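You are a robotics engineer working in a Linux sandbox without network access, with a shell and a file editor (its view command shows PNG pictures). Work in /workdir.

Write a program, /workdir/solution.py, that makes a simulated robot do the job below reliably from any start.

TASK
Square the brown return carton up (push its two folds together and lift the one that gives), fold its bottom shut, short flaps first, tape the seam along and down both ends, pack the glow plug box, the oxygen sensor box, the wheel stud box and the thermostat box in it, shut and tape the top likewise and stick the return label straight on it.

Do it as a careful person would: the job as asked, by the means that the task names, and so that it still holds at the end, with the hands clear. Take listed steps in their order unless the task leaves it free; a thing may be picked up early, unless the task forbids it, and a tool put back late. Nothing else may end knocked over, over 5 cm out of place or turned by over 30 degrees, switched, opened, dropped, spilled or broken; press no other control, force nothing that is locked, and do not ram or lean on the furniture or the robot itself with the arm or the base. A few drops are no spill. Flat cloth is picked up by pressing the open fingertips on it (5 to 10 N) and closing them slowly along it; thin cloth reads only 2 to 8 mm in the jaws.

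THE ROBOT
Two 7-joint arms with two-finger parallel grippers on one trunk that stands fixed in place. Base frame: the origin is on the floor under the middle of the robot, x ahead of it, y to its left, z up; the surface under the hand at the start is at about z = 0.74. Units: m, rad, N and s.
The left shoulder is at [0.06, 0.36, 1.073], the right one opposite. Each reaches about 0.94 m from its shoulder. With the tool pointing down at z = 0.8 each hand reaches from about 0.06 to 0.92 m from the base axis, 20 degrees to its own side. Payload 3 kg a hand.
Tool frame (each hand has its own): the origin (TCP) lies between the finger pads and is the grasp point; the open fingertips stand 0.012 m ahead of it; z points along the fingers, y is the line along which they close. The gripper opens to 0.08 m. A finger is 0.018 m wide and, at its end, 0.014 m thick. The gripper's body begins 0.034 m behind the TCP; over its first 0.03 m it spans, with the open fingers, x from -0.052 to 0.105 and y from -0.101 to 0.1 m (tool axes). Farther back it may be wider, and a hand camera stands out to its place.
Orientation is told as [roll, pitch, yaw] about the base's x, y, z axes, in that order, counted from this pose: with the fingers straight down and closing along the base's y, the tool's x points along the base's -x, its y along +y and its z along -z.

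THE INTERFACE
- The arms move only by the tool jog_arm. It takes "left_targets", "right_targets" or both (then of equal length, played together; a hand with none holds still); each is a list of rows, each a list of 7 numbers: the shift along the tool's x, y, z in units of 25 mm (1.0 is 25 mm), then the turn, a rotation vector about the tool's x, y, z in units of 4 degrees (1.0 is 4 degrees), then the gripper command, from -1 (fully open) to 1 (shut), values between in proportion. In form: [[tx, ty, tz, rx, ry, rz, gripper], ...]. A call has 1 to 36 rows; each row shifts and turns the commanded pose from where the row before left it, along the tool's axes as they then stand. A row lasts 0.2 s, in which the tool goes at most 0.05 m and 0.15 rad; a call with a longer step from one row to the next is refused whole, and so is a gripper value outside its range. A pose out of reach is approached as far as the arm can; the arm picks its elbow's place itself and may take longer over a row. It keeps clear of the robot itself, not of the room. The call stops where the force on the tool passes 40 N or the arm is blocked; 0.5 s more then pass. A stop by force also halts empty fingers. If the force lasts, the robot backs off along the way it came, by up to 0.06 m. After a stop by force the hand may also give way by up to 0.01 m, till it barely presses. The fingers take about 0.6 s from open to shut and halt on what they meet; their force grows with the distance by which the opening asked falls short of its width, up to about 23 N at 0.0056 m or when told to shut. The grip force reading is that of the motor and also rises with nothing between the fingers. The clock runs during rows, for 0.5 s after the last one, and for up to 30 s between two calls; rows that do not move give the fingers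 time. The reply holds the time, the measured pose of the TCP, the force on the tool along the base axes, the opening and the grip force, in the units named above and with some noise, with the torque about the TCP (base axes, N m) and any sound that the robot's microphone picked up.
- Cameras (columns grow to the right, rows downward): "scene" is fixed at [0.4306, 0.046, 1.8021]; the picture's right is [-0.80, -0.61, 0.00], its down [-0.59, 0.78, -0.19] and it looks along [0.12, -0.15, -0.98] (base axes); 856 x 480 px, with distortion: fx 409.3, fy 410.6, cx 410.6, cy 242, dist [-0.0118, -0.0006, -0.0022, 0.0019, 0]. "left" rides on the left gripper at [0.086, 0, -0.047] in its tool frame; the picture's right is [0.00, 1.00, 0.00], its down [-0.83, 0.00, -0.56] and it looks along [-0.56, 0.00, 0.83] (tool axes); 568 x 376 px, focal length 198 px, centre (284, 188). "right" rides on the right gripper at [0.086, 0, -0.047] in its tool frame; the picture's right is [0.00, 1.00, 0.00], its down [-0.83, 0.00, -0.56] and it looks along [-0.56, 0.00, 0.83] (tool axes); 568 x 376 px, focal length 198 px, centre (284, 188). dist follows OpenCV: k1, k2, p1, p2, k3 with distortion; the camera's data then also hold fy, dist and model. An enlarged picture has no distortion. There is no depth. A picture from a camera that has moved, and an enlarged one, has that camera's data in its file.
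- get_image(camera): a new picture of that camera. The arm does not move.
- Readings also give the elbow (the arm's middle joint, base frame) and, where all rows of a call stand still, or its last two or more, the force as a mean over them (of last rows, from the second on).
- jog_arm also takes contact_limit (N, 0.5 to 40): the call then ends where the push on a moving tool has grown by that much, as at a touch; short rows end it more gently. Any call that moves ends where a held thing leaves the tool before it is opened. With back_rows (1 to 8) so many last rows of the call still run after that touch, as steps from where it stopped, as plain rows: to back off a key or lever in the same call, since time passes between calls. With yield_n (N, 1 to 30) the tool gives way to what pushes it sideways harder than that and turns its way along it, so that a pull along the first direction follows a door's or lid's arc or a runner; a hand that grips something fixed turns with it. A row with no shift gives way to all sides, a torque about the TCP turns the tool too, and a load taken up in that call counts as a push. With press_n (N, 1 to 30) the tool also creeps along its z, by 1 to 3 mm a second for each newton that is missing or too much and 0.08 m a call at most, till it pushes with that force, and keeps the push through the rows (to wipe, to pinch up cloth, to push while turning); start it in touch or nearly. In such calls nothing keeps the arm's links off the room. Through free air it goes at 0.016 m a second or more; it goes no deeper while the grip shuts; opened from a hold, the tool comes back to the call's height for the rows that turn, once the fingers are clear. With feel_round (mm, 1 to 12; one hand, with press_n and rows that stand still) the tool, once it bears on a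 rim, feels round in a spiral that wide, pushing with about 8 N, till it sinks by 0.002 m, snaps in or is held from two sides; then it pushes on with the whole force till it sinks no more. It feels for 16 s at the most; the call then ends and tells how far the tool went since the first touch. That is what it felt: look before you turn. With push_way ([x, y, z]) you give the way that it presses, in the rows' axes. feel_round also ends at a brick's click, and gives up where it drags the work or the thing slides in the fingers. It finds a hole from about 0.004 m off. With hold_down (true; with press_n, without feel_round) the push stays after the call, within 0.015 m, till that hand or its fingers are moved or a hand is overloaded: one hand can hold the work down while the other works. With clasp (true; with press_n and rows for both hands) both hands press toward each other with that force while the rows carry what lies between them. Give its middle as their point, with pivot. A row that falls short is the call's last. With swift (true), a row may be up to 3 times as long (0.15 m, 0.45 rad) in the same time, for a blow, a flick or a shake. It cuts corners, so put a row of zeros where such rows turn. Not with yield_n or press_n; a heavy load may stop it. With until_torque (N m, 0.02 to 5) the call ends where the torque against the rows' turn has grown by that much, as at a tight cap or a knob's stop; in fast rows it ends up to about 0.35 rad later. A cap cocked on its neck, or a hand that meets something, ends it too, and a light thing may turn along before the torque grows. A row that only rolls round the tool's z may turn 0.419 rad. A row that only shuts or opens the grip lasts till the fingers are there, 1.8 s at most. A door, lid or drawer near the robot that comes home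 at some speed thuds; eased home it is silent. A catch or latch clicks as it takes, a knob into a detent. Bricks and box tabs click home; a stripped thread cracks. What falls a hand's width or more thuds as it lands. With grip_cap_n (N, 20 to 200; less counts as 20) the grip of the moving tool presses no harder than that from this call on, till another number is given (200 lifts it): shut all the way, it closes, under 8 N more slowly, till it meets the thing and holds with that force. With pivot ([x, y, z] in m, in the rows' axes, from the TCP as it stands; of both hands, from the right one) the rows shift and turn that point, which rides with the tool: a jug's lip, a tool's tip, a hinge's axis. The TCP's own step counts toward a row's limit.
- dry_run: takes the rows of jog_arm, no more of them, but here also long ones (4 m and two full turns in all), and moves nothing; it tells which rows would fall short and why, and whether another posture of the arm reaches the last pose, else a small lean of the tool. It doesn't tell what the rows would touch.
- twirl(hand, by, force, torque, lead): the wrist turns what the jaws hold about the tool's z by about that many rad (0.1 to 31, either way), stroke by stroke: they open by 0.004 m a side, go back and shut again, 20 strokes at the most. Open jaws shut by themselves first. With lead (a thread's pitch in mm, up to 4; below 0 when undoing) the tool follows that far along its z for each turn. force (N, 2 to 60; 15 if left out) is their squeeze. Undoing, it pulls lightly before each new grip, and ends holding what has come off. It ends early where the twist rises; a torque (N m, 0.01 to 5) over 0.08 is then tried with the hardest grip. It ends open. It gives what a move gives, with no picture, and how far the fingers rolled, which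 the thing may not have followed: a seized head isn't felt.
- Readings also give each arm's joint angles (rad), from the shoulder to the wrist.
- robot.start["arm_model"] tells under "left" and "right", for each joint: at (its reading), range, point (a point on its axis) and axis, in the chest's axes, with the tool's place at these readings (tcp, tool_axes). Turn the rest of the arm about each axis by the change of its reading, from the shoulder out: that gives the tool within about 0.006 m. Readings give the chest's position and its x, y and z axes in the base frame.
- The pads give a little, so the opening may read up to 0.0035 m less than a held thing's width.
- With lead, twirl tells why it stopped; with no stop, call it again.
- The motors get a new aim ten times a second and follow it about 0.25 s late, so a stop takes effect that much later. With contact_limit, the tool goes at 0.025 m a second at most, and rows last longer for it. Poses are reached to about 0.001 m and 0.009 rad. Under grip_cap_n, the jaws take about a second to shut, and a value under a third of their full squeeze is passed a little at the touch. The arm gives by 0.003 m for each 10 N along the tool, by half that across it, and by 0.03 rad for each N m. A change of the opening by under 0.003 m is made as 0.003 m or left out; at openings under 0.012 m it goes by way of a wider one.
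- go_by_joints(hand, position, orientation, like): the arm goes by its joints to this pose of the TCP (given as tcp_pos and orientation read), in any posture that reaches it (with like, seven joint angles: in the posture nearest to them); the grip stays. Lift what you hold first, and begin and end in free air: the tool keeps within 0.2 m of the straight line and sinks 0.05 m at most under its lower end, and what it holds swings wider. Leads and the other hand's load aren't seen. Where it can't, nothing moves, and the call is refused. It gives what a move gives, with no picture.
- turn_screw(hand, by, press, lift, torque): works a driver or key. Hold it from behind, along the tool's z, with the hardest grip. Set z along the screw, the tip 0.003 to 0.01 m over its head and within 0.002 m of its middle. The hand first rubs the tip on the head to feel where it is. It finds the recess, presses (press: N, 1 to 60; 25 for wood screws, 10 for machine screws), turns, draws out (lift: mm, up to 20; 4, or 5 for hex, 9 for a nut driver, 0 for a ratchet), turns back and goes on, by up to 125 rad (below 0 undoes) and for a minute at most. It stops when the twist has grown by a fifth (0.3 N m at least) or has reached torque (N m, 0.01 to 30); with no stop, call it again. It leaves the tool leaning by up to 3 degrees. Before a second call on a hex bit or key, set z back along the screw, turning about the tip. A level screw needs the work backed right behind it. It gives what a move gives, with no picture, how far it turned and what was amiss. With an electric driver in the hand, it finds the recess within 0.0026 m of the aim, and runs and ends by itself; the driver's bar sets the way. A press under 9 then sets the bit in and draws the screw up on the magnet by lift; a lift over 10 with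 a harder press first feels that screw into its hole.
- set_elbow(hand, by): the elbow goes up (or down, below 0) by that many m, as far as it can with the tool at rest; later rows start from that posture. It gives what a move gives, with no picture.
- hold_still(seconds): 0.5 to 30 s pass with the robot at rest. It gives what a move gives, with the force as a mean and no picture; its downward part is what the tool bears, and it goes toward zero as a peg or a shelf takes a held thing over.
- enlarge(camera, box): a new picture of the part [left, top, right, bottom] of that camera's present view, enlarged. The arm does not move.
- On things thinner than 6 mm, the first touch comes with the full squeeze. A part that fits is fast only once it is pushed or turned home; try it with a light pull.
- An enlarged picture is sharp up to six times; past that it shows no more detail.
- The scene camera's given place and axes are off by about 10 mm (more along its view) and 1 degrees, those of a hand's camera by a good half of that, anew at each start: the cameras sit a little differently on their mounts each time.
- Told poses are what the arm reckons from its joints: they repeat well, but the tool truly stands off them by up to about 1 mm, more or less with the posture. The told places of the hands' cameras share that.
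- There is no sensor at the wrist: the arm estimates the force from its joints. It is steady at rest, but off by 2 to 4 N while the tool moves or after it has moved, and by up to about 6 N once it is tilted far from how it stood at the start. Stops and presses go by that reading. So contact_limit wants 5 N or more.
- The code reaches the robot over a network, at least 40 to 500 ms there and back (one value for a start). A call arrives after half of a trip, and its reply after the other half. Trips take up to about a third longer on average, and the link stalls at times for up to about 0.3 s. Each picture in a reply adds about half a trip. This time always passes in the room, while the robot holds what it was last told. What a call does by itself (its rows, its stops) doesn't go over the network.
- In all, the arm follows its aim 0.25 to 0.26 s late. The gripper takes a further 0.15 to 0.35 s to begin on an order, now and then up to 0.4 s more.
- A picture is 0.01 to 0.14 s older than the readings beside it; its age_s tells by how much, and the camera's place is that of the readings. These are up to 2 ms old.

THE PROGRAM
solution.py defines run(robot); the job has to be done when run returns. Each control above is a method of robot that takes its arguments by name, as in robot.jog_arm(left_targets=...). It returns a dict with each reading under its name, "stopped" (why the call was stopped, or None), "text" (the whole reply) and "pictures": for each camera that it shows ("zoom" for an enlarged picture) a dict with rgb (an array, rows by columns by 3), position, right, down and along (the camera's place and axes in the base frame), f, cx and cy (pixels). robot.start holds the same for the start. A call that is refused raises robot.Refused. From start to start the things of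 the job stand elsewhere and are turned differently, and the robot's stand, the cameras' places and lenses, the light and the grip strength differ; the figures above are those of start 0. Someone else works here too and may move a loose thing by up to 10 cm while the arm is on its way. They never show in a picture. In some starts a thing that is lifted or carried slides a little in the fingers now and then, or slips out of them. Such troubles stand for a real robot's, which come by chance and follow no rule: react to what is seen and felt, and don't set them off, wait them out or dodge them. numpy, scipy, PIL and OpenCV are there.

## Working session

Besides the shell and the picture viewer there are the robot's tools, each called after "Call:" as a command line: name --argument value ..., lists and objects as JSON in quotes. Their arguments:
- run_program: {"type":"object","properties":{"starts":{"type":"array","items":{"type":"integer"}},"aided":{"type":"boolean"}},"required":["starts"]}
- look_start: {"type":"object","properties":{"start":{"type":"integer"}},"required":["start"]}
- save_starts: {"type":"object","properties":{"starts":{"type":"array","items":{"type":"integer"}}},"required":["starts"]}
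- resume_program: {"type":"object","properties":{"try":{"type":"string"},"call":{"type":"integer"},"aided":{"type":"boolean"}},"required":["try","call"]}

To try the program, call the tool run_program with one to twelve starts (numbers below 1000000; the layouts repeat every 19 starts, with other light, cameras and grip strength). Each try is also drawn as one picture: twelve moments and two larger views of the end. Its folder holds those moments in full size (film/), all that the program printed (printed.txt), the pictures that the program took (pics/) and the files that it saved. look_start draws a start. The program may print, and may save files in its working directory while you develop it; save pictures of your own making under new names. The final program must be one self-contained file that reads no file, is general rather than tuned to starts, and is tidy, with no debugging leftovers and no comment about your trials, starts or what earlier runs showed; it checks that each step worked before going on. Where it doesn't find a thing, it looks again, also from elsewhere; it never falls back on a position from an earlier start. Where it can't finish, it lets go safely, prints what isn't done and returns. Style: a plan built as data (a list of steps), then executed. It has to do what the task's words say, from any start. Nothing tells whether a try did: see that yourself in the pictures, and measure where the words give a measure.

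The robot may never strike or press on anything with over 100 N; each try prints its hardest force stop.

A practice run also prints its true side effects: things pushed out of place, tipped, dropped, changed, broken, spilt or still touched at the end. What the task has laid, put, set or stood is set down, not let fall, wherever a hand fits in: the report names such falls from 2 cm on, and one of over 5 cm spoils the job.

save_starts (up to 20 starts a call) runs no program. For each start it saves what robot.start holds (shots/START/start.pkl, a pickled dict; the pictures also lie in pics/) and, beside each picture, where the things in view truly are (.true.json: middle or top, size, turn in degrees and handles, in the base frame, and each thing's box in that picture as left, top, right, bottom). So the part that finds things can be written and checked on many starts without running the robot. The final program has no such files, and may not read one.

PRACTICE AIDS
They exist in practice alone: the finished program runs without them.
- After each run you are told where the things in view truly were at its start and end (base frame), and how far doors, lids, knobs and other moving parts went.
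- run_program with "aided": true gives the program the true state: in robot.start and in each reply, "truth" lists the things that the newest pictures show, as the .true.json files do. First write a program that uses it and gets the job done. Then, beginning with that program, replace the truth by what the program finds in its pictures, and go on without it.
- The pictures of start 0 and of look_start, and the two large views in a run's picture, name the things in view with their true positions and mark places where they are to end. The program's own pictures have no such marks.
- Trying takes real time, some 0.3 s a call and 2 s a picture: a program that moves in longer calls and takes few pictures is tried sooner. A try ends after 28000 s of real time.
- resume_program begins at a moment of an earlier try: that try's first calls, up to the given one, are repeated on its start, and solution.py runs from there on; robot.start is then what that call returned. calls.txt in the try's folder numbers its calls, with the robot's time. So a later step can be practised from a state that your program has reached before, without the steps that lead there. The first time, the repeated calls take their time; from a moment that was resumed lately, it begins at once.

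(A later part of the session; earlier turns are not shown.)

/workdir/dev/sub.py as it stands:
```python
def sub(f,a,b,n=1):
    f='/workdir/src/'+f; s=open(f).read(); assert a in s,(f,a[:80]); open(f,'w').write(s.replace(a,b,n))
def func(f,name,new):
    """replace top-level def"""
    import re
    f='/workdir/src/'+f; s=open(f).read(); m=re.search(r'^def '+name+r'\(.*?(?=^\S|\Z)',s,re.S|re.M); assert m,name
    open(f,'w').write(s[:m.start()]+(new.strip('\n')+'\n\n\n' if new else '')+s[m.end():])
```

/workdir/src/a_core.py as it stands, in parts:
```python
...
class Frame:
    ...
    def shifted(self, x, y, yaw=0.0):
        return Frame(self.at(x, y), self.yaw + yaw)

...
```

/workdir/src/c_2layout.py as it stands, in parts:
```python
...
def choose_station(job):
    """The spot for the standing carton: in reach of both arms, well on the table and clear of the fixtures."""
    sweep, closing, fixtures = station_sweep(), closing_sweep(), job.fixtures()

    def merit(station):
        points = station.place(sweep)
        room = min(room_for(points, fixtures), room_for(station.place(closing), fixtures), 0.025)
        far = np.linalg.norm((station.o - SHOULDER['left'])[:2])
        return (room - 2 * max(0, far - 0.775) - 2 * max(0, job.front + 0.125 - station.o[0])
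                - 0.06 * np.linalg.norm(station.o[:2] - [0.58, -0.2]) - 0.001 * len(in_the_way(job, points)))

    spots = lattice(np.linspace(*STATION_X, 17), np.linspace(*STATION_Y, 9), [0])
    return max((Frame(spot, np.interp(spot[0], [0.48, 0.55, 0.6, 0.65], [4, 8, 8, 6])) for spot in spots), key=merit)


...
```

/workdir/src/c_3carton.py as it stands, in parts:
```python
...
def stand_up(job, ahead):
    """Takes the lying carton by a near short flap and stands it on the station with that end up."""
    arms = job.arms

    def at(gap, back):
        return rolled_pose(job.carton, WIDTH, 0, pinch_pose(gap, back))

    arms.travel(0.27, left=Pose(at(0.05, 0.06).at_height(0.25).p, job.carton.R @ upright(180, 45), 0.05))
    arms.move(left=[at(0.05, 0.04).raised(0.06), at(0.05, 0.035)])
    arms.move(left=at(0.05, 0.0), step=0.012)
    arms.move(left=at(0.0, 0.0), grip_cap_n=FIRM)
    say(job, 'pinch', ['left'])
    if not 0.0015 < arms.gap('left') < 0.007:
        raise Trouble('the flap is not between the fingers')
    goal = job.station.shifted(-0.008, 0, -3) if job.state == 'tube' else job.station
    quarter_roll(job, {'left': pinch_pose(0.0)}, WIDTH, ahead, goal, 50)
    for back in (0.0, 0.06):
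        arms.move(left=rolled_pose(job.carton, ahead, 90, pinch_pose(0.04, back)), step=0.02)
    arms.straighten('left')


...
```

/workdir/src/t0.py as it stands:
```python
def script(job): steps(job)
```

Call:
run_program --starts '[82,84,76,91,79]' --aided true

```text
start 82: the program ran to its end; ended at 161 s after 139 calls; force stops 0; side effects: none; picture: runs/094_start82/film.png
truly, at the start (base frame, m): brown return carton middle [0.404, -0.193, 0.742], turned -87.0 degrees; glow plug box middle [0.305, 0.076, 0.754], turned 73.0 degrees; brown return carton inside top [0.36, -0.196, 0.828], turned -87.0 degrees; oxygen sensor box middle [0.425, 0.05, 0.762], turned -93.0 degrees; wheel stud box middle [0.359, 0.182, 0.76], turned -179.0 degrees; thermostat box middle [0.408, 0.255, 0.765], turned 1.0 degrees; return label middle [0.555, 0.095, 0.815], turned -90.0 degrees; label feeder middle [0.581, 0.095, 0.777], turned -90.0 degrees; brown return carton back top flap middle [0.508, -0.357, 0.752], turned to 0.0 degrees (shut 90.0, open 0.0); brown return carton back wall middle [0.415, -0.363, 0.752], turned to 178.0 degrees (shut 90.0, open 0.0); brown return carton front top flap middle [0.498, -0.187, 0.742], turned to 0.0 degrees (shut 90.0, open 0.0); brown return carton left top flap middle [0.492, -0.153, 0.749], turned to 0.0 degrees (shut 90.0, open 0.0); brown return carton left wall middle [0.402, -0.158, 0.749], turned to 2.0 degrees (shut 90.0, open 0.0); brown return carton back bottom flap middle [0.321, -0.368, 0.752], turned to 0.0 degrees (shut 90.0, open 0.0); brown return carton front bottom flap middle [0.311, -0.199, 0.742], turned to 0.0 degrees (shut 90.0, open 0.0); brown return carton left bottom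 flap middle [0.312, -0.164, 0.749], turned to 0.0 degrees (shut 90.0, open 0.0)
truly, at the end (base frame, m): brown return carton middle [0.401, -0.189, 0.746], turned -87.0 degrees; glow plug box middle [0.305, 0.076, 0.754], turned 73.0 degrees; brown return carton inside top [0.356, -0.194, 0.833], turned -87.0 degrees; oxygen sensor box middle [0.425, 0.05, 0.762], turned -93.0 degrees; wheel stud box middle [0.359, 0.182, 0.76], turned -179.0 degrees; thermostat box middle [0.408, 0.255, 0.765], turned 1.0 degrees; return label middle [0.555, 0.095, 0.815], turned -90.0 degrees; red tape gun middle [0.494, -0.461, 0.774], turned 30.0 degrees; brown return carton back wall middle [0.408, -0.359, 0.75], turned to 178.0 degrees (shut 90.0, open 0.0); brown return carton back top flap middle [0.502, -0.355, 0.75], turned to 0.4 degrees (shut 90.0, open 0.0); brown return carton back bottom flap middle [0.315, -0.363, 0.75], turned to 0.2 degrees (shut 90.0, open 0.0); brown return carton front top flap middle [0.494, -0.185, 0.746], turned to 0.3 degrees (shut 90.0, open 0.0); brown return carton left wall middle [0.399, -0.154, 0.754], turned to 2.0 degrees (shut 90.0, open 0.0); brown return carton front bottom flap middle [0.307, -0.194, 0.746], turned to 0.1 degrees (shut 90.0, open 0.0); brown return carton left top flap middle [0.489, -0.15, 0.754], turned to 0.0 degrees (shut 90.0, open 0.0); brown return carton left bottom flap middle [0.309, -0.159, 0.754], turned to -0.0 degrees (shut 90.0, open 0.0)
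truly, parts that move: brown return carton back top flap turns from 90 (shut) to 0 (open) degrees: 0 at the start, -1 to 0.4 on the way, 0.4 at the end; brown return carton back wall turns from 90 (shut) to 0 (open) degrees: 178 at the start, 178 to 178 on the way, 178 at the end; brown return carton front top flap turns from 90 (shut) to 0 (open) degrees: 0 at the start, 0 to 0.5 on the way, 0.3 at the end; brown return carton left top flap turns from 90 (shut) to 0 (open) degrees: 0 at the start, -0.2 to 0 on the way, 0 at the end; brown return carton left wall turns from 90 (shut) to 0 (open) degrees: 2 at the start, 2 to 2 on the way, 2 at the end; brown return carton back bottom flap turns from 90 (shut) to 0 (open) degrees: 0 at the start, 0 to 0.2 on the way, 0.2 at the end; brown return carton front bottom flap turns from 90 (shut) to 0 (open) degrees: 0 at the start, 0 to 0.1 on the way, 0.1 at the end; brown return carton left bottom flap turns from 90 (shut) to 0 (open) degrees: 0 at the start, 0 to 0 on the way, -0 at the end

start 84: the program ran to its end; ended at 198 s after 168 calls; force stops 0; side effects: pr gun on the floor; picture: runs/094_start84/film.png
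truly, at the start (base frame, m): brown return carton middle [0.742, -0.166, 0.742], turned -93.0 degrees; glow plug box middle [0.603, 0.112, 0.754], turned -115.0 degrees; brown return carton inside top [0.698, -0.164, 0.828], turned -93.0 degrees; oxygen sensor box middle [0.635, 0.235, 0.762], turned -16.0 degrees; wheel stud box middle [0.738, 0.109, 0.76], turned 43.0 degrees; thermostat box middle [0.726, 0.011, 0.765], turned -116.0 degrees; return label middle [0.874, 0.045, 0.815], turned -105.0 degrees; brown return carton front bottom flap middle [0.649, -0.161, 0.742], turned to 0.0 degrees (shut 90.0, open 0.0); brown return carton back bottom flap middle [0.64, -0.331, 0.752], turned to 0.0 degrees (shut 90.0, open 0.0); brown return carton left bottom flap middle [0.654, -0.126, 0.749], turned to 0.0 degrees (shut 90.0, open 0.0); brown return carton back wall middle [0.734, -0.336, 0.752], turned to 178.0 degrees (shut 90.0, open 0.0); brown return carton left wall middle [0.744, -0.131, 0.749], turned to 2.0 degrees (shut 90.0, open 0.0); brown return carton front top flap middle [0.836, -0.171, 0.742], turned to 0.0 degrees (shut 90.0, open 0.0); brown return carton left top flap middle [0.834, -0.136, 0.749], turned to 0.0 degrees (shut 90.0, open 0.0); brown return carton back top flap middle [0.827, -0.341, 0.752], turned to 0.0 degrees (shut 90.0, open 0.0); label feeder middle [0.9, 0.039, 0.777], turned -105.0 degrees
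truly, at the end (base frame, m): glow plug box middle [0.603, 0.112, 0.754], turned -115.0 degrees; brown return carton inside top [0.696, -0.141, 0.862], turned -96.0 degrees; oxygen sensor box middle [0.635, 0.235, 0.762], turned -16.0 degrees; wheel stud box middle [0.738, 0.109, 0.76], turned 43.0 degrees; thermostat box middle [0.728, 0.017, 0.765], turned -109.0 degrees; return label middle [0.874, 0.045, 0.815], turned -105.0 degrees; brown return carton back bottom flap middle [0.63, -0.292, 0.762], turned to 0.6 degrees (shut 90.0, open 0.0); brown return carton back wall middle [0.723, -0.303, 0.762], turned to 178.0 degrees (shut 90.0, open 0.0); brown return carton back top flap middle [0.816, -0.313, 0.762], turned to -0.5 degrees (shut 90.0, open 0.0)
truly, parts that move: brown return carton front bottom flap turns from 90 (shut) to 0 (open) degrees: 0 at the start, -0.1 to 0.3 on the way, -0.1 at the end; brown return carton back bottom flap turns from 90 (shut) to 0 (open) degrees: 0 at the start, 0 to 0.6 on the way, 0.6 at the end; brown return carton left bottom flap turns from 90 (shut) to 0 (open) degrees: 0 at the start, -0.1 to 0.4 on the way, 0.4 at the end; brown return carton back wall turns from 90 (shut) to 0 (open) degrees: 178 at the start, 178 to 178 on the way, 178 at the end; brown return carton left wall turns from 90 (shut) to 0 (open) degrees: 2 at the start, 2 to 2 on the way, 2 at the end; brown return carton front top flap turns from 90 (shut) to 0 (open) degrees: 0 at the start, 0 to 0.1 on the way, 0.1 at the end; brown return carton left top flap turns from 90 (shut) to 0 (open) degrees: 0 at the start, -0.3 to 0.1 on the way, -0.3 at the end; brown return carton back top flap turns from 90 (shut) to 0 (open) degrees: 0 at the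 start, -0.5 to 0.2 on the way, -0.5 at the end

start 76: the program ran to its end; ended at 113 s after 101 calls; force stops 0; side effects: none; picture: runs/094_start76/film.png
truly, at the start (base frame, m): brown return carton middle [0.6, -0.165, 0.742], turned -90.0 degrees; glow plug box middle [0.655, 0.221, 0.754], turned 79.0 degrees; brown return carton inside top [0.555, -0.165, 0.828], turned -90.0 degrees; oxygen sensor box middle [0.597, 0.029, 0.762], turned 47.0 degrees; wheel stud box middle [0.492, 0.152, 0.76], turned 50.0 degrees; thermostat box middle [0.486, 0.035, 0.765], turned 131.0 degrees; return label middle [0.705, 0.095, 0.815], turned -90.0 degrees; brown return carton front bottom flap middle [0.506, -0.165, 0.742], turned to 0.0 degrees (shut 90.0, open 0.0); brown return carton left bottom flap middle [0.51, -0.13, 0.749], turned to 0.0 degrees (shut 90.0, open 0.0); brown return carton back bottom flap middle [0.506, -0.335, 0.752], turned to 0.0 degrees (shut 90.0, open 0.0); brown return carton left wall middle [0.6, -0.13, 0.749], turned to 2.0 degrees (shut 90.0, open 0.0); brown return carton back wall middle [0.6, -0.335, 0.752], turned to 178.0 degrees (shut 90.0, open 0.0); label feeder middle [0.731, 0.095, 0.777], turned -90.0 degrees; brown return carton left top flap middle [0.69, -0.13, 0.749], turned to 0.0 degrees (shut 90.0, open 0.0); brown return carton front top flap middle [0.694, -0.165, 0.742], turned to 0.0 degrees (shut 90.0, open 0.0); brown return carton back top flap middle [0.694, -0.335, 0.752], turned to 0.0 degrees (shut 90.0, open 0.0)
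truly, at the end (base frame, m): glow plug box middle [0.655, 0.221, 0.754], turned 79.0 degrees; brown return carton inside top [0.551, -0.145, 0.833], turned -89.0 degrees; oxygen sensor box middle [0.597, 0.029, 0.762], turned 47.0 degrees; wheel stud box middle [0.492, 0.152, 0.76], turned 50.0 degrees; thermostat box middle [0.486, 0.035, 0.765], turned 131.0 degrees; return label middle [0.705, 0.095, 0.815], turned -90.0 degrees; red tape gun middle [0.581, -0.507, 0.791], turned -106.0 degrees; brown return carton back bottom flap middle [0.505, -0.313, 0.75], turned to -0.2 degrees (shut 90.0, open 0.0); brown return carton back wall middle [0.599, -0.311, 0.75], turned to 178.0 degrees (shut 90.0, open 0.0); brown return carton back top flap middle [0.693, -0.31, 0.75], turned to -0.8 degrees (shut 90.0, open 0.0); brown return carton front bottom flap middle [0.502, -0.143, 0.746], turned to 0.6 degrees (shut 90.0, open 0.0); brown return carton left bottom flap middle [0.505, -0.108, 0.754], turned to -0.4 degrees (shut 90.0, open 0.0)
truly, parts that move: brown return carton front bottom flap turns from 90 (shut) to 0 (open) degrees: 0 at the start, 0 to 0.6 on the way, 0.6 at the end; brown return carton left bottom flap turns from 90 (shut) to 0 (open) degrees: 0 at the start, -0.4 to 0.3 on the way, -0.4 at the end; brown return carton back bottom flap turns from 90 (shut) to 0 (open) degrees: 0 at the start, -0.2 to 0.2 on the way, -0.2 at the end; brown return carton left wall turns from 90 (shut) to 0 (open) degrees: 2 at the start, 2 to 2 on the way, 2 at the end; brown return carton back wall turns from 90 (shut) to 0 (open) degrees: 178 at the start, 178 to 178 on the way, 178 at the end; brown return carton left top flap turns from 90 (shut) to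 0 (open) degrees: 0 at the start, 0 to 0.3 on the way, 0.3 at the end; brown return carton front top flap turns from 90 (shut) to 0 (open) degrees: 0 at the start, 0 to 0 on the way, 0 at the end; brown return carton back top flap turns from 90 (shut) to 0 (open) degrees: 0 at the start, -0.8 to 0.3 on the way, -0.8 at the end

start 91: the program ran to its end; ended at 123 s after 96 calls; force stops 0; side effects: none; picture: runs/094_start91/film.png
truly, at the start (base frame, m): brown return carton middle [0.563, -0.284, 0.742], turned -77.0 degrees; glow plug box middle [0.519, -0.042, 0.754], turned -88.0 degrees; brown return carton inside top [0.52, -0.295, 0.828], turned -77.0 degrees; oxygen sensor box middle [0.62, -0.094, 0.762], turned -2.0 degrees; wheel stud box middle [0.536, 0.118, 0.76], turned -141.0 degrees; thermostat box middle [0.668, -0.004, 0.765], turned 104.0 degrees; return label middle [0.783, 0.01, 0.815], turned -99.0 degrees; brown return carton back wall middle [0.603, -0.449, 0.752], turned to 178.0 degrees (shut 90.0, open 0.0); brown return carton back bottom flap middle [0.511, -0.471, 0.752], turned to 0.0 degrees (shut 90.0, open 0.0); brown return carton back top flap middle [0.694, -0.428, 0.752], turned to 0.0 degrees (shut 90.0, open 0.0); brown return carton left wall middle [0.555, -0.25, 0.749], turned to 2.0 degrees (shut 90.0, open 0.0); brown return carton front bottom flap middle [0.472, -0.306, 0.742], turned to 0.0 degrees (shut 90.0, open 0.0); brown return carton left bottom flap middle [0.468, -0.271, 0.749], turned to 0.0 degrees (shut 90.0, open 0.0); brown return carton front top flap middle [0.655, -0.262, 0.742], turned to 0.0 degrees (shut 90.0, open 0.0); brown return carton left top flap middle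 [0.643, -0.229, 0.749], turned to 0.0 degrees (shut 90.0, open 0.0); label feeder middle [0.808, 0.006, 0.777], turned -99.0 degrees
truly, at the end (base frame, m): brown return carton middle [0.564, -0.283, 0.746], turned -77.0 degrees; glow plug box middle [0.519, -0.042, 0.754], turned -88.0 degrees; brown return carton inside top [0.521, -0.297, 0.833], turned -77.0 degrees; oxygen sensor box middle [0.62, -0.094, 0.762], turned -2.0 degrees; wheel stud box middle [0.536, 0.118, 0.76], turned -141.0 degrees; thermostat box middle [0.668, -0.004, 0.765], turned 104.0 degrees; return label middle [0.783, 0.01, 0.815], turned -99.0 degrees; red tape gun middle [0.584, -0.638, 0.768], turned 134.0 degrees; brown return carton back bottom flap middle [0.512, -0.47, 0.75], turned to 0.4 degrees (shut 90.0, open 0.0); brown return carton back wall middle [0.603, -0.449, 0.75], turned to 178.0 degrees (shut 90.0, open 0.0); brown return carton back top flap middle [0.694, -0.428, 0.75], turned to 0.2 degrees (shut 90.0, open 0.0); brown return carton front bottom flap middle [0.473, -0.305, 0.746], turned to 0.0 degrees (shut 90.0, open 0.0); brown return carton left bottom flap middle [0.469, -0.27, 0.754], turned to 0.1 degrees (shut 90.0, open 0.0); brown return carton left wall middle [0.556, -0.249, 0.754], turned to 2.0 degrees (shut 90.0, open 0.0)
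truly, parts that move: brown return carton back wall turns from 90 (shut) to 0 (open) degrees: 178 at the start, 178 to 178 on the way, 178 at the end; brown return carton back bottom flap turns from 90 (shut) to 0 (open) degrees: 0 at the start, 0 to 0.4 on the way, 0.4 at the end; brown return carton back top flap turns from 90 (shut) to 0 (open) degrees: 0 at the start, 0 to 0.2 on the way, 0.2 at the end; brown return carton left wall turns from 90 (shut) to 0 (open) degrees: 2 at the start, 2 to 2 on the way, 2 at the end; brown return carton front bottom flap turns from 90 (shut) to 0 (open) degrees: 0 at the start, 0 to 0 on the way, 0 at the end; brown return carton left bottom flap turns from 90 (shut) to 0 (open) degrees: 0 at the start, 0 to 0.1 on the way, 0.1 at the end; brown return carton front top flap turns from 90 (shut) to 0 (open) degrees: 0 at the start, 0 to 0 on the way, -0 at the end; brown return carton left top flap turns from 90 (shut) to 0 (open) degrees: 0 at the start, 0 to 0.1 on the way, 0.1 at the end

start 79: the program ran to its end; ended at 161 s after 133 calls; force stops 0; side effects: none; picture: runs/094_start79/film.png
truly, at the start (base frame, m): brown return carton middle [0.626, -0.242, 0.742], turned -102.0 degrees; glow plug box middle [0.566, 0.254, 0.754], turned -81.0 degrees; brown return carton inside top [0.582, -0.233, 0.828], turned -102.0 degrees; oxygen sensor box middle [0.479, 0.053, 0.762], turned -77.0 degrees; wheel stud box middle [0.653, 0.225, 0.76], turned 23.0 degrees; thermostat box middle [0.46, -0.106, 0.765], turned -2.0 degrees; return label middle [0.638, 0.035, 0.815], turned -74.0 degrees; brown return carton front bottom flap middle [0.534, -0.222, 0.742], turned to 0.0 degrees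 (shut 90.0, open 0.0); brown return carton back bottom flap middle [0.498, -0.388, 0.752], turned to 0.0 degrees (shut 90.0, open 0.0); brown return carton left bottom flap middle [0.545, -0.189, 0.749], turned to 0.0 degrees (shut 90.0, open 0.0); brown return carton back wall middle [0.59, -0.408, 0.752], turned to 178.0 degrees (shut 90.0, open 0.0); brown return carton left wall middle [0.633, -0.208, 0.749], turned to 2.0 degrees (shut 90.0, open 0.0); label feeder middle [0.663, 0.042, 0.777], turned -74.0 degrees; brown return carton front top flap middle [0.717, -0.262, 0.742], turned to 0.0 degrees (shut 90.0, open 0.0); brown return carton left top flap middle [0.721, -0.227, 0.749], turned to 0.0 degrees (shut 90.0, open 0.0); brown return carton back top flap middle [0.681, -0.428, 0.752], turned to 0.0 degrees (shut 90.0, open 0.0)
truly, at the end (base frame, m): brown return carton middle [0.62, -0.24, 0.746], turned -100.0 degrees; glow plug box middle [0.566, 0.254, 0.754], turned -81.0 degrees; brown return carton inside top [0.575, -0.235, 0.833], turned -100.0 degrees; oxygen sensor box middle [0.479, 0.053, 0.762], turned -77.0 degrees; wheel stud box middle [0.653, 0.225, 0.76], turned 23.0 degrees; thermostat box middle [0.46, -0.106, 0.765], turned -2.0 degrees; return label middle [0.638, 0.035, 0.815], turned -74.0 degrees; red tape gun middle [0.52, -0.544, 0.77], turned 15.0 degrees; brown return carton back bottom flap middle [0.497, -0.39, 0.75], turned to -0.3 degrees (shut 90.0, open 0.0); brown return carton back wall middle [0.589, -0.407, 0.75], turned to 178.0 degrees (shut 90.0, open 0.0); brown return carton back top flap middle [0.681, -0.424, 0.75], turned to -0.2 degrees (shut 90.0, open 0.0); brown return carton front bottom flap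 middle [0.527, -0.223, 0.746], turned to 0.1 degrees (shut 90.0, open 0.0); brown return carton left bottom flap middle [0.538, -0.189, 0.754], turned to 0.1 degrees (shut 90.0, open 0.0); brown return carton left wall middle [0.626, -0.206, 0.754], turned to 2.0 degrees (shut 90.0, open 0.0)
truly, parts that move: brown return carton front bottom flap turns from 90 (shut) to 0 (open) degrees: 0 at the start, 0 to 0.1 on the way, 0.1 at the end; brown return carton back bottom flap turns from 90 (shut) to 0 (open) degrees: 0 at the start, -0.8 to 0 on the way, -0.3 at the end; brown return carton left bottom flap turns from 90 (shut) to 0 (open) degrees: 0 at the start, 0 to 0.3 on the way, 0.1 at the end; brown return carton back wall turns from 90 (shut) to 0 (open) degrees: 178 at the start, 178 to 178 on the way, 178 at the end; brown return carton left wall turns from 90 (shut) to 0 (open) degrees: 2 at the start, 2 to 2 on the way, 2 at the end; brown return carton front top flap turns from 90 (shut) to 0 (open) degrees: 0 at the start, 0 to 0.9 on the way, 0.1 at the end; brown return carton left top flap turns from 90 (shut) to 0 (open) degrees: 0 at the start, -0.7 to 0 on the way, 0 at the end; brown return carton back top flap turns from 90 (shut) to 0 (open) degrees: 0 at the start, -0.2 to 0.2 on the way, -0.2 at the end
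```

```bash
cd /workdir; dev/LL | grep -vE "^==|^left|^station|grip \||END|dry_run| see | S  " | cut -c1-260
```

```text
##### 094_start76
#71 t=74 posture | r e=[0,0,0] F=[1,0,-5] g=22.0/42
[-1.83  1.12  1.48  2.22 -1.86 -0.04 -2.  ]
bottom [-0.035, -0.02, 0.0]
top [-0.035, -0.02]
#82   !jog_arm right hand out of reach, approached as far as the arm can: row 11 (row 11: joint 5 at its end (1 is at the shoulder); short by 0.012 m and 0.105 rad)
drop (-0.3, 0.1, 70)
#86   MOVED red tape gun [-12   1 -98] -7
{'name': 'red tape gun', 'centre': [0.581, -0.507, 0.791], 'size': [0.307, 0.125, 0.058], 'yaw': -106.0, 'tilt': 90, 'foot_top_z': [0.716, 0.865], 'handles': [[0.606, -0.419, 0.766]]}
##### 094_start79
#66 t=73 posture | r e=[1,0,0] F=[0,-2,-2] g=22.0/29
[-1.82  1.11  1.48  2.22 -1.87 -0.05 -1.98]
bottom [-0.035, -0.02]
top [-0.035, -0.02]
#77   !jog_arm right hand out of reach, approached as far as the arm can: row 11 (row 11: joint 5 at its end (1 is at the shoulder); short by 0.012 m and 0.087 rad)
drop (-0.3, 0.1, 70)
{'name': 'red tape gun', 'centre': [0.62, -0.47, 0.779], 'size': [0.307, 0.125, 0.058], 'yaw': -129.0, 'tilt': 2, 'foot_top_z': [0.744, 0.813], 'handles': [[0.666, -0.387, 0.782]]}
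#116   MOVED red tape gun [ -5 -16  -5] -3
{'name': 'red tape gun', 'centre': [0.52, -0.544, 0.77], 'size': [0.307, 0.125, 0.058], 'yaw': 15.0, 'tilt': 174, 'foot_top_z': [0.728, 0.811], 'handles': [[0.425, -0.552, 0.767]]}
##### 094_start82
#71 t=72 posture | r e=[0,-1,0] F=[-2,-2,-3] g=22.1/40
[-1.82  1.1   1.48  2.22 -1.86 -0.06 -1.98]
bottom [-0.035, -0.02]
top [-0.035, -0.02]
drop (-0.25, 0.15, 30)
#83   !jog_arm heard: thud
{'name': 'red tape gun', 'centre': [0.613, -0.7, 0.769], 'size': [0.307, 0.125, 0.058], 'yaw': 74.0, 'tilt': 0, 'foot_top_z': [0.74, 0.798], 'handles': [[0.603, -0.795, 0.769]]}
#121   !jog_arm heard: thud
{'name': 'red tape gun', 'centre': [0.494, -0.461, 0.774], 'size': [0.307, 0.125, 0.058], 'yaw': 30.0, 'tilt': 174, 'foot_top_z': [0.73, 0.819], 'handles': [[0.405, -0.492, 0.765]]}
##### 094_start84
#66 t=71 posture | r e=[0,0,0] F=[1,3,-2] g=22.1/34
[-1.82  1.1   1.48  2.22 -1.87 -0.05 -1.97]
bottom [-0.035, -0.02]
top []
drop (-0.25, 0.15, 30)
#78   !jog_arm heard: thud
{'name': 'red tape gun', 'centre': [0.65, -0.506, 0.772], 'size': [0.307, 0.125, 0.058], 'yaw': 86.0, 'tilt': 4, 'foot_top_z': [0.732, 0.812], 'handles': [[0.662, -0.6, 0.765]]}
#114   !jog_arm heard: thud
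{'name': 'red tape gun', 'centre': [0.585, -0.451, 0.773], 'size': [0.307, 0.125, 0.058], 'yaw': 48.0, 'tilt': 6, 'foot_top_z': [0.729, 0.817], 'handles': [[0.536, -0.532, 0.763]]}
#150   !jog_arm heard: thud
#151   !hold_still heard: thud
{'name': 'red tape gun', 'centre': [0.562, -0.501, 1.058], 'size': [0.307, 0.125, 0.058], 'yaw': 176.0, 'tilt': 89, 'foot_top_z': [0.896, 1.22], 'handles': [[0.593, -0.501, 1.148]]}
##### 094_start91
#66 t=79 posture | r e=[0,0,0] F=[3,-4,-7] g=21.8/32
[-1.83  1.12  1.48  2.22 -1.89 -0.04 -1.97]
bottom [-0.035, -0.02]
top [-0.035, -0.02]
drop (-0.25, 0.15, 30)
#78   !jog_arm heard: thud
#81   MOVED red tape gun [ -4 -63  -9] 12
{'name': 'red tape gun', 'centre': [0.584, -0.638, 0.768], 'size': [0.307, 0.125, 0.058], 'yaw': 134.0, 'tilt': 176, 'foot_top_z': [0.726, 0.809], 'handles': [[0.636, -0.716, 0.761]]}
```

```bash
cd /workdir; grep -E "station|dry_run" runs/094_start84/log.txt | cut -c1-250; grep -h "^station" runs/092*/log.txt
```

```text
station [ 0.645 -0.15 ] goal [0.01 0.04] 1 lying [0.03 0.  ] 6
#70   !dry_run right hand would fall short: row 6 (row 6: the arm would meet the other arm; short by 0.013 m and 0.0 rad; no clear posture reaches the last pose from here; it does with the tool turned by [0.087, 0.0
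#72   !dry_run right hand would fall short: row 3 (row 3: joint 2, 5 at its end (1 is at the shoulder); short by 0.013 m and 0.017 rad; another posture of the arm reaches the last pose)
#73   !dry_run right hand would fall short: row 3 (row 3: joint 2, 5 at its end (1 is at the shoulder); short by 0.013 m and 0.017 rad; no clear posture reaches the last pose from here; it does with the tool turned 
#74   !dry_run right hand would fall short: row 3, 6 (row 3: joint 2, 5 at its end (1 is at the shoulder); short by 0.013 m and 0.017 rad; no clear posture reaches the last pose from here; it does with the tool turn
station [ 0.575 -0.212] goal [0.01 0.08] 8 lying [ 0.03 -0.  ] 8
station [ 0.575 -0.2  ] goal [0.01 0.06] 8 lying [ 0.03 -0.  ] 8
station [ 0.625 -0.162] goal [-0.01  0.1 ] 7 lying [ 0.03 -0.  ] 7
station [ 0.565 -0.225] goal [0.01 0.08] -2 lying [ 0.03 -0.  ] 8
station [ 0.625 -0.162] goal [0.01 0.1 ] 2 lying [ 0.03 -0.  ] 7
station [ 0.575 -0.2  ] goal [-0.01  0.04] 8 lying [ 0.03 -0.  ] 8
station [ 0.485 -0.25 ] goal [-0.05  0.1 ] -6 lying [0. 0.] 4
station [ 0.645 -0.15 ] goal [0.01 0.04] 1 lying [0.03 0.  ] 6
station [ 0.625 -0.162] goal [0.01 0.  ] 7 lying [ 0.03 -0.  ] 7
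station [ 0.575 -0.2  ] goal [-0.03  0.14] 8 lying [-0.    0.04] 8
station [ 0.575 -0.2  ] goal [-0.01  0.08] 8 lying [ 0.03 -0.  ] 8
station [ 0.575 -0.212] goal [0.01 0.08] 8 lying [ 0.03 -0.  ] 8
```

```bash
cd /workdir/src; python3 - <<'E'
exec(open('/workdir/dev/sub.py').read())
sub('c_2layout.py',"[0.48, 0.55, 0.6, 0.65], [4, 8, 8, 6]","[0.48, 0.525, 0.56], [1, 2, 7]")
sub('c_3carton.py',"if job.state == 'tube' else job.station\n","if job.state == 'tube' else job.station.shifted(0, 0, 3.5)\n")
E
./B t0.py
```

```text
(no output)
```

Call:
run_program --starts '[140,141,142,144,145,146,151,154,155,156,157,158]' --aided true

```text
start 140: the program ran to its end; ended at 1145 s after 639 calls; force stops 0; side effects: none; picture: runs/095_start140/film.png
truly, at the start (base frame, m): brown return carton middle [0.631, -0.091, 0.742], turned -91.0 degrees; glow plug box middle [0.407, -0.154, 0.754], turned 36.0 degrees; brown return carton inside top [0.586, -0.09, 0.828], turned -91.0 degrees; oxygen sensor box middle [0.484, 0.095, 0.762], turned -94.0 degrees; wheel stud box middle [0.397, 0.2, 0.76], turned -68.0 degrees; thermostat box middle [0.423, -0.03, 0.765], turned -48.0 degrees; return label middle [0.632, 0.117, 0.815], turned -69.0 degrees; brown return carton back bottom flap middle [0.533, -0.259, 0.752], turned to 0.0 degrees (shut 90.0, open 0.0); label feeder middle [0.656, 0.126, 0.777], turned -69.0 degrees; brown return carton back wall middle [0.627, -0.261, 0.752], turned to 178.0 degrees (shut 90.0, open 0.0); brown return carton back top flap middle [0.721, -0.263, 0.752], turned to 0.0 degrees (shut 90.0, open 0.0); brown return carton front bottom flap middle [0.537, -0.089, 0.742], turned to 0.0 degrees (shut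 90.0, open 0.0); brown return carton left bottom flap middle [0.542, -0.054, 0.749], turned to 0.0 degrees (shut 90.0, open 0.0); brown return carton left wall middle [0.632, -0.056, 0.749], turned to 2.0 degrees (shut 90.0, open 0.0); brown return carton front top flap middle [0.725, -0.093, 0.742], turned to 0.0 degrees (shut 90.0, open 0.0); brown return carton left top flap middle [0.722, -0.058, 0.749], turned to 0.0 degrees (shut 90.0, open 0.0)
truly, at the end (base frame, m): brown return carton middle [0.639, -0.217, 0.792], turned -82.0 degrees; return label middle [0.514, -0.234, 0.845], turned -172.0 degrees; brown return carton right top flap middle [0.563, -0.308, 0.839], turned to 89.9 degrees (shut 90.0, open 0.0); brown return carton right wall middle [0.57, -0.351, 0.792], turned to 88.7 degrees (shut 90.0, open 0.0); brown return carton back top flap middle [0.511, -0.238, 0.843], turned to 90.2 degrees (shut 90.0, open 0.0); brown return carton back wall middle [0.468, -0.244, 0.792], turned to 91.3 degrees (shut 90.0, open 0.0)
truly, parts that move: brown return carton back bottom flap turns from 90 (shut) to 0 (open) degrees: 0 at the start, 0 to 90.3 on the way, 90 at the end; brown return carton back wall turns from 90 (shut) to 0 (open) degrees: 178 at the start, 45.8 to 178 on the way, 91.3 at the end; brown return carton back top flap turns from 90 (shut) to 0 (open) degrees: 0 at the start, -95.7 to 90.3 on the way, 90.2 at the end; brown return carton front bottom flap turns from 90 (shut) to 0 (open) degrees: 0 at the start, 0 to 90.3 on the way, 90 at the end; brown return carton left bottom flap turns from 90 (shut) to 0 (open) degrees: 0 at the start, -2.5 to 142.2 on the way, 89.7 at the end; brown return carton left wall turns from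 90 (shut) to 0 (open) degrees: 2 at the start, 2 to 134.2 on the way, 88.7 at the end; brown return carton front top flap turns from 90 (shut) to 0 (open) degrees: 0 at the start, -77.1 to 90.3 on the way, 90.1 at the end; brown return carton left top flap turns from 90 (shut) to 0 (open) degrees: 0 at the start, -84.1 to 105.5 on the way, 89.9 at the end

start 141: the program ran to its end; ended at 1008 s after 573 calls; force stops 4, the hardest at 52 N; side effects: pr carton back top is still touched; picture: runs/095_start141/film.png
truly, at the start (base frame, m): glow plug box middle [0.603, 0.112, 0.754], turned -115.0 degrees; brown return carton inside top [0.698, -0.164, 0.828], turned -93.0 degrees; oxygen sensor box middle [0.635, 0.235, 0.762], turned -16.0 degrees; wheel stud box middle [0.738, 0.109, 0.76], turned 43.0 degrees; thermostat box middle [0.726, 0.011, 0.765], turned -116.0 degrees; return label middle [0.874, 0.045, 0.815], turned -105.0 degrees; brown return carton back bottom flap middle [0.64, -0.331, 0.752], turned to 0.0 degrees (shut 90.0, open 0.0); brown return carton front bottom flap middle [0.649, -0.161, 0.742], turned to 0.0 degrees (shut 90.0, open 0.0); brown return carton left bottom flap middle [0.654, -0.126, 0.749], turned to 0.0 degrees (shut 90.0, open 0.0); brown return carton back wall middle [0.734, -0.336, 0.752], turned to 178.0 degrees (shut 90.0, open 0.0); brown return carton left wall middle [0.744, -0.131, 0.749], turned to 2.0 degrees (shut 90.0, open 0.0)
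truly, at the end (base frame, m): brown return carton middle [0.721, -0.14, 0.792], turned -82.0 degrees; glow plug box middle [0.634, -0.084, 0.761], turned -172.0 degrees; brown return carton inside top [0.635, -0.152, 0.748], turned -82.0 degrees; oxygen sensor box middle [0.643, -0.228, 0.77], turned -172.0 degrees; wheel stud box middle [0.616, -0.155, 0.763], turned -81.0 degrees; thermostat box middle [0.683, -0.145, 0.768], turned -170.0 degrees; return label middle [0.874, 0.045, 0.815], turned -105.0 degrees; brown return carton back top flap middle [0.509, -0.174, 0.857], turned to -71.5 degrees (shut 90.0, open 0.0); brown return carton back wall middle [0.55, -0.168, 0.792], turned to 91.4 degrees (shut 90.0, open 0.0); brown return carton right top flap middle [0.645, -0.233, 0.844], turned to 83.9 degrees (shut 90.0, open 0.0); brown return carton left top flap middle [0.626, -0.076, 0.841], turned to 87.7 degrees (shut 90.0, open 0.0); brown return carton back bottom flap middle [0.592, -0.162, 0.742], turned to 90.0 degrees (shut 90.0, open 0.0); brown return carton front top flap middle [0.697, -0.144, 0.878], turned to 34.9 degrees (shut 90.0, open 0.0); brown return carton right wall middle [0.652, -0.275, 0.792], turned to 88.6 degrees (shut 90.0, open 0.0); brown return carton right bottom flap middle [0.645, -0.232, 0.745], turned to 89.7 degrees (shut 90.0, open 0.0); brown return carton left wall middle [0.619, -0.034, 0.792], turned to 88.6 degrees (shut 90.0, open 0.0)
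truly, parts that move: brown return carton back bottom flap turns from 90 (shut) to 0 (open) degrees: 0 at the start, 0 to 90.3 on the way, 90 at the end; brown return carton front bottom flap turns from 90 (shut) to 0 (open) degrees: 0 at the start, 0 to 90.3 on the way, 90 at the end; brown return carton left bottom flap turns from 90 (shut) to 0 (open) degrees: 0 at the start, -1.4 to 145.7 on the way, 89.8 at the end; brown return carton back wall turns from 90 (shut) to 0 (open) degrees: 178 at the start, 45.7 to 178 on the way, 91.4 at the end; brown return carton left wall turns from 90 (shut) to 0 (open) degrees: 2 at the start, 2 to 134.3 on the way, 88.6 at the end; brown return carton back top flap turns from 90 (shut) to 0 (open) degrees: 0 at the start, -96.2 to 2.2 on the way, -71.5 at the end; brown return carton left top flap turns from 90 (shut) to 0 (open) degrees: 0 at the start, -83.3 to 102.4 on the way, 87.7 at the end; brown return carton front top flap turns from 90 (shut) to 0 (open) degrees: 0 at the start, -77.1 to 70.8 on the way, 34.9 at the end

start 142: the program ran to its end; ended at 723 s after 472 calls; force stops 0; side effects: none; picture: runs/095_start142/film.png
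truly, at the start (base frame, m): brown return carton middle [0.6, -0.115, 0.742], turned -90.0 degrees; glow plug box middle [0.446, 0.271, 0.754], turned -112.0 degrees; brown return carton inside top [0.555, -0.115, 0.828], turned -90.0 degrees; oxygen sensor box middle [0.683, 0.274, 0.762], turned 120.0 degrees; wheel stud box middle [0.542, 0.318, 0.76], turned -87.0 degrees; thermostat box middle [0.564, 0.074, 0.765], turned -117.0 degrees; return label middle [0.705, 0.145, 0.815], turned -90.0 degrees; brown return carton front bottom flap middle [0.506, -0.115, 0.742], turned to 0.0 degrees (shut 90.0, open 0.0); brown return carton back wall middle [0.6, -0.285, 0.752], turned to 178.0 degrees (shut 90.0, open 0.0); brown return carton left wall middle [0.6, -0.08, 0.749], turned to 2.0 degrees (shut 90.0, open 0.0); brown return carton left bottom flap middle [0.51, -0.08, 0.749], turned to 0.0 degrees (shut 90.0, open 0.0); brown return carton back bottom flap middle [0.506, -0.285, 0.752], turned to 0.0 degrees (shut 90.0, open 0.0); brown return carton front top flap middle [0.694, -0.115, 0.742], turned to 0.0 degrees (shut 90.0, open 0.0); brown return carton left top flap middle [0.69, -0.08, 0.749], turned to 0.0 degrees (shut 90.0, open 0.0); brown return carton back top flap middle [0.694, -0.285, 0.752], turned to 0.0 degrees (shut 90.0, open 0.0); label feeder middle [0.731, 0.145, 0.777], turned -90.0 degrees
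truly, at the end (base frame, m): brown return carton middle [0.488, -0.209, 0.876], turned -82.0 degrees; glow plug box middle [0.446, 0.271, 0.754], turned -112.0 degrees; brown return carton inside top [0.574, -0.196, 0.921], turned -82.0 degrees; oxygen sensor box middle [0.683, 0.274, 0.762], turned 120.0 degrees; wheel stud box middle [0.542, 0.318, 0.76], turned -87.0 degrees; thermostat box middle [0.483, 0.141, 0.765], turned -117.0 degrees; return label middle [0.705, 0.145, 0.815], turned -90.0 degrees; red tape gun middle [0.469, -0.626, 0.767], turned 70.0 degrees; brown return carton right wall middle [0.592, -0.32, 0.876], turned to 87.7 degrees (shut 90.0, open 0.0); brown return carton right bottom flap middle [0.587, -0.277, 0.924], turned to 89.0 degrees (shut 90.0, open 0.0); brown return carton front bottom flap middle [0.522, -0.204, 0.953], turned to 53.4 degrees (shut 90.0, open 0.0)
truly, parts that move: brown return carton front bottom flap turns from 90 (shut) to 0 (open) degrees: 0 at the start, 0 to 90.3 on the way, 53.4 at the end; brown return carton back wall turns from 90 (shut) to 0 (open) degrees: 178 at the start, 46.3 to 178 on the way, 92.3 at the end; brown return carton left wall turns from 90 (shut) to 0 (open) degrees: 2 at the start, 2 to 133.7 on the way, 87.7 at the end; brown return carton left bottom flap turns from 90 (shut) to 0 (open) degrees: 0 at the start, -1.6 to 146.6 on the way, 89 at the end; brown return carton back bottom flap turns from 90 (shut) to 0 (open) degrees: 0 at the start, 0 to 90.3 on the way, 52.4 at the end; brown return carton front top flap turns from 90 (shut) to 0 (open) degrees: 0 at the start, -0.6 to 1.4 on the way, 0.4 at the end; brown return carton left top flap turns from 90 (shut) to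 0 (open) degrees: 0 at the start, -0.1 to 0 on the way, -0.1 at the end; brown return carton back top flap turns from 90 (shut) to 0 (open) degrees: 0 at the start, 0 to 2.7 on the way, 1.1 at the end

start 144: the program ran to its end; ended at 778 s after 486 calls; force stops 0; side effects: none; picture: runs/095_start144/film.png
truly, at the start (base frame, m): brown return carton middle [0.447, -0.119, 0.742], turned -76.0 degrees; glow plug box middle [0.549, 0.073, 0.754], turned 160.0 degrees; brown return carton inside top [0.404, -0.129, 0.828], turned -76.0 degrees; oxygen sensor box middle [0.541, 0.168, 0.762], turned 164.0 degrees; wheel stud box middle [0.408, 0.153, 0.76], turned 14.0 degrees; thermostat box middle [0.533, 0.304, 0.765], turned -162.0 degrees; return label middle [0.689, 0.082, 0.815], turned -118.0 degrees; brown return carton back top flap middle [0.579, -0.261, 0.752], turned to 0.0 degrees (shut 90.0, open 0.0); brown return carton back wall middle [0.488, -0.284, 0.752], turned to 178.0 degrees (shut 90.0, open 0.0); brown return carton front top flap middle [0.539, -0.096, 0.742], turned to 0.0 degrees (shut 90.0, open 0.0); brown return carton back bottom flap middle [0.397, -0.306, 0.752], turned to 0.0 degrees (shut 90.0, open 0.0); brown return carton left top flap middle [0.527, -0.063, 0.749], turned to 0.0 degrees (shut 90.0, open 0.0); red tape gun middle [0.633, -0.507, 0.769], turned 32.0 degrees; brown return carton left wall middle [0.439, -0.085, 0.749], turned to 2.0 degrees (shut 90.0, open 0.0); label feeder middle [0.712, 0.069, 0.777], turned -118.0 degrees; brown return carton front bottom flap middle [0.356, -0.141, 0.742], turned to 0.0 degrees (shut 90.0, open 0.0)
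truly, at the end (base frame, m): brown return carton middle [0.642, -0.245, 0.792], turned -87.0 degrees; glow plug box middle [0.559, -0.181, 0.761], turned -174.0 degrees; brown return carton inside top [0.556, -0.249, 0.748], turned -87.0 degrees; oxygen sensor box middle [0.551, 0.029, 0.762], turned 134.0 degrees; wheel stud box middle [0.408, 0.153, 0.76], turned 14.0 degrees; thermostat box middle [0.533, 0.304, 0.765], turned -162.0 degrees; return label middle [0.689, 0.082, 0.815], turned -118.0 degrees; brown return carton back top flap middle [0.435, -0.258, 0.87], turned to -51.5 degrees (shut 90.0, open 0.0); brown return carton right top flap middle [0.563, -0.402, 0.87], turned to -43.6 degrees (shut 90.0, open 0.0); brown return carton front top flap middle [0.668, -0.244, 0.877], turned to -37.2 degrees (shut 90.0, open 0.0); brown return carton left top flap middle [0.548, -0.098, 0.87], turned to -45.2 degrees (shut 90.0, open 0.0); brown return carton back wall middle [0.469, -0.257, 0.792], turned to 91.6 degrees (shut 90.0, open 0.0); brown return carton right wall middle [0.561, -0.372, 0.792], turned to 88.4 degrees (shut 90.0, open 0.0)
truly, parts that move: brown return carton back top flap turns from 90 (shut) to 0 (open) degrees: 0 at the start, -93.4 to 2.4 on the way, -51.5 at the end; brown return carton back wall turns from 90 (shut) to 0 (open) degrees: 178 at the start, 45.7 to 178 on the way, 91.6 at the end; brown return carton front top flap turns from 90 (shut) to 0 (open) degrees: 0 at the start, -68.8 to 0.6 on the way, -37.2 at the end; brown return carton back bottom flap turns from 90 (shut) to 0 (open) degrees: 0 at the start, 0 to 90.3 on the way, 90.2 at the end; brown return carton left top flap turns from 90 (shut) to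 0 (open) degrees: 0 at the start, -83.6 to 0 on the way, -45.2 at the end; brown return carton left wall turns from 90 (shut) to 0 (open) degrees: 2 at the start, 2 to 134.3 on the way, 88.4 at the end; brown return carton front bottom flap turns from 90 (shut) to 0 (open) degrees: 0 at the start, 0 to 90.3 on the way, 90.2 at the end; brown return carton left bottom flap turns from 90 (shut) to 0 (open) degrees: 0 at the start, -1.8 to 142.5 on the way, 89.9 at the end

start 145: the program ran to its end; ended at 802 s after 457 calls; force stops 0; side effects: pr sensor was dropped, not set down; oxygen sensor box was let fall 28 cm into its place; picture: runs/095_start145/film.png
truly, at the start (base frame, m): brown return carton middle [0.596, -0.26, 0.742], turned -98.0 degrees; glow plug box middle [0.579, 0.056, 0.754], turned -21.0 degrees; brown return carton inside top [0.552, -0.253, 0.828], turned -98.0 degrees; oxygen sensor box middle [0.533, 0.187, 0.762], turned 28.0 degrees; wheel stud box middle [0.679, -0.04, 0.76], turned 98.0 degrees; thermostat box middle [0.667, 0.234, 0.765], turned -20.0 degrees; return label middle [0.792, 0.004, 0.815], turned -116.0 degrees; brown return carton back bottom flap middle [0.479, -0.414, 0.752], turned to 0.0 degrees (shut 90.0, open 0.0); brown return carton back wall middle [0.571, -0.428, 0.752], turned to 178.0 degrees (shut 90.0, open 0.0); brown return carton front bottom flap middle [0.503, -0.246, 0.742], turned to 0.0 degrees (shut 90.0, open 0.0); brown return carton left bottom flap middle [0.512, -0.212, 0.749], turned to 0.0 degrees (shut 90.0, open 0.0); brown return carton left wall middle [0.601, -0.225, 0.749], turned to 2.0 degrees (shut 90.0, open 0.0); brown return carton back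 top flap middle [0.664, -0.442, 0.752], turned to 0.0 degrees (shut 90.0, open 0.0); brown return carton front top flap middle [0.689, -0.274, 0.742], turned to 0.0 degrees (shut 90.0, open 0.0); brown return carton left top flap middle [0.69, -0.238, 0.749], turned to 0.0 degrees (shut 90.0, open 0.0)
truly, at the end (base frame, m): brown return carton middle [0.663, -0.167, 0.792], turned -82.0 degrees; glow plug box middle [0.566, -0.115, 0.761], turned -173.0 degrees; brown return carton inside top [0.577, -0.179, 0.748], turned -82.0 degrees; oxygen sensor box middle [0.533, 0.2, 0.762], turned 54.0 degrees; wheel stud box middle [0.754, 0.16, 0.76], turned 143.0 degrees; thermostat box middle [0.667, 0.234, 0.765], turned -20.0 degrees; return label middle [0.792, 0.004, 0.815], turned -116.0 degrees; brown return carton back top flap middle [0.457, -0.2, 0.869], turned to -53.3 degrees (shut 90.0, open 0.0); brown return carton right top flap middle [0.6, -0.333, 0.869], turned to -45.8 degrees (shut 90.0, open 0.0); brown return carton front top flap middle [0.692, -0.163, 0.875], turned to -42.1 degrees (shut 90.0, open 0.0); brown return carton left top flap middle [0.555, -0.031, 0.87], turned to -44.4 degrees (shut 90.0, open 0.0); brown return carton back wall middle [0.492, -0.196, 0.792], turned to 91.5 degrees (shut 90.0, open 0.0); brown return carton right wall middle [0.594, -0.302, 0.792], turned to 88.5 degrees (shut 90.0, open 0.0)
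truly, parts that move: brown return carton back bottom flap turns from 90 (shut) to 0 (open) degrees: 0 at the start, 0 to 90.3 on the way, 90.2 at the end; brown return carton back wall turns from 90 (shut) to 0 (open) degrees: 178 at the start, 45.2 to 178 on the way, 91.5 at the end; brown return carton front bottom flap turns from 90 (shut) to 0 (open) degrees: 0 at the start, 0 to 90.3 on the way, 90.2 at the end; brown return carton left bottom flap turns from 90 (shut) to 0 (open) degrees: 0 at the start, -0.8 to 144 on the way, 89.9 at the end; brown return carton left wall turns from 90 (shut) to 0 (open) degrees: 2 at the start, 2 to 134.8 on the way, 88.5 at the end; brown return carton back top flap turns from 90 (shut) to 0 (open) degrees: 0 at the start, -95.9 to 1.2 on the way, -53.3 at the end; brown return carton front top flap turns from 90 (shut) to 0 (open) degrees: 0 at the start, -76.5 to 2 on the way, -42.1 at the end; brown return carton left top flap turns from 90 (shut) to 0 (open) degrees: 0 at the start, -81.9 to 0 on the way, -44.4 at the end

start 146: the program ran to its end; ended at 705 s after 418 calls; force stops 0; side effects: none; picture: runs/095_start146/film.png
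truly, at the start (base frame, m): glow plug box middle [0.691, 0.306, 0.754], turned -58.0 degrees; brown return carton inside top [0.66, -0.141, 0.828], turned -113.0 degrees; oxygen sensor box middle [0.644, 0.052, 0.762], turned 179.0 degrees; wheel stud box middle [0.585, 0.16, 0.76], turned -109.0 degrees; thermostat box middle [0.715, 0.186, 0.765], turned -84.0 degrees; return label middle [0.851, 0.106, 0.815], turned -86.0 degrees; brown return carton back wall middle [0.637, -0.315, 0.752], turned to 178.0 degrees (shut 90.0, open 0.0); brown return carton back bottom flap middle [0.55, -0.279, 0.752], turned to 0.0 degrees (shut 90.0, open 0.0); brown return carton right bottom flap middle [0.54, -0.313, 0.745], turned to -0.0 degrees (shut 90.0, open 0.0); brown return carton back top flap middle [0.723, -0.351, 0.752], turned to 0.0 degrees (shut 90.0, open 0.0); brown return carton front bottom flap middle [0.615, -0.122, 0.742], turned to 0.0 degrees (shut 90.0, open 0.0); brown return carton left wall middle [0.715, -0.125, 0.749], turned to 2.0 degrees (shut 90.0, open 0.0); brown return carton left bottom flap middle [0.632, -0.091, 0.749], turned to 0.0 degrees (shut 90.0, open 0.0); brown return carton front top flap middle [0.788, -0.194, 0.742], turned to 0.0 degrees (shut 90.0, open 0.0); brown return carton left top flap middle [0.798, -0.16, 0.749], turned to 0.0 degrees (shut 90.0, open 0.0); red tape gun middle [0.698, -0.565, 0.769], turned -17.0 degrees
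truly, at the end (base frame, m): brown return carton middle [0.725, -0.157, 0.792], turned -82.0 degrees; glow plug box middle [0.762, 0.31, 0.754], turned -59.0 degrees; brown return carton inside top [0.639, -0.17, 0.748], turned -82.0 degrees; oxygen sensor box middle [0.579, 0.26, 0.762], turned 179.0 degrees; wheel stud box middle [0.585, 0.16, 0.76], turned -109.0 degrees; thermostat box middle [0.715, 0.186, 0.765], turned -84.0 degrees; return label middle [0.851, 0.106, 0.815], turned -86.0 degrees; brown return carton back top flap middle [0.52, -0.191, 0.87], turned to -52.0 degrees (shut 90.0, open 0.0); brown return carton right top flap middle [0.662, -0.322, 0.87], turned to -43.8 degrees (shut 90.0, open 0.0); brown return carton front top flap middle [0.751, -0.153, 0.877], turned to -38.2 degrees (shut 90.0, open 0.0); brown return carton left top flap middle [0.616, -0.021, 0.869], turned to -45.4 degrees (shut 90.0, open 0.0); brown return carton back wall middle [0.554, -0.186, 0.792], turned to 91.5 degrees (shut 90.0, open 0.0); brown return carton right wall middle [0.657, -0.292, 0.792], turned to 88.5 degrees (shut 90.0, open 0.0)
truly, parts that move: brown return carton back wall turns from 90 (shut) to 0 (open) degrees: 178 at the start, 45.5 to 178 on the way, 91.5 at the end; brown return carton back bottom flap turns from 90 (shut) to 0 (open) degrees: 0 at the start, 0 to 90.3 on the way, 90.2 at the end; brown return carton right bottom flap turns from 90 (shut) to 0 (open) degrees: -0 at the start, -0 to 149.8 on the way, 90 at the end; brown return carton back top flap turns from 90 (shut) to 0 (open) degrees: 0 at the start, -93.9 to 3.8 on the way, -52 at the end; brown return carton front bottom flap turns from 90 (shut) to 0 (open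) degrees: 0 at the start, 0 to 90.3 on the way, 90.2 at the end; brown return carton left wall turns from 90 (shut) to 0 (open) degrees: 2 at the start, 2 to 134.5 on the way, 88.5 at the end; brown return carton left bottom flap turns from 90 (shut) to 0 (open) degrees: 0 at the start, -1 to 143.2 on the way, 90 at the end; brown return carton front top flap turns from 90 (shut) to 0 (open) degrees: 0 at the start, -70.2 to 1.1 on the way, -38.2 at the end

start 151: the program ran to its end; ended at 548 s after 392 calls; force stops 0; side effects: none; picture: runs/095_start151/film.png
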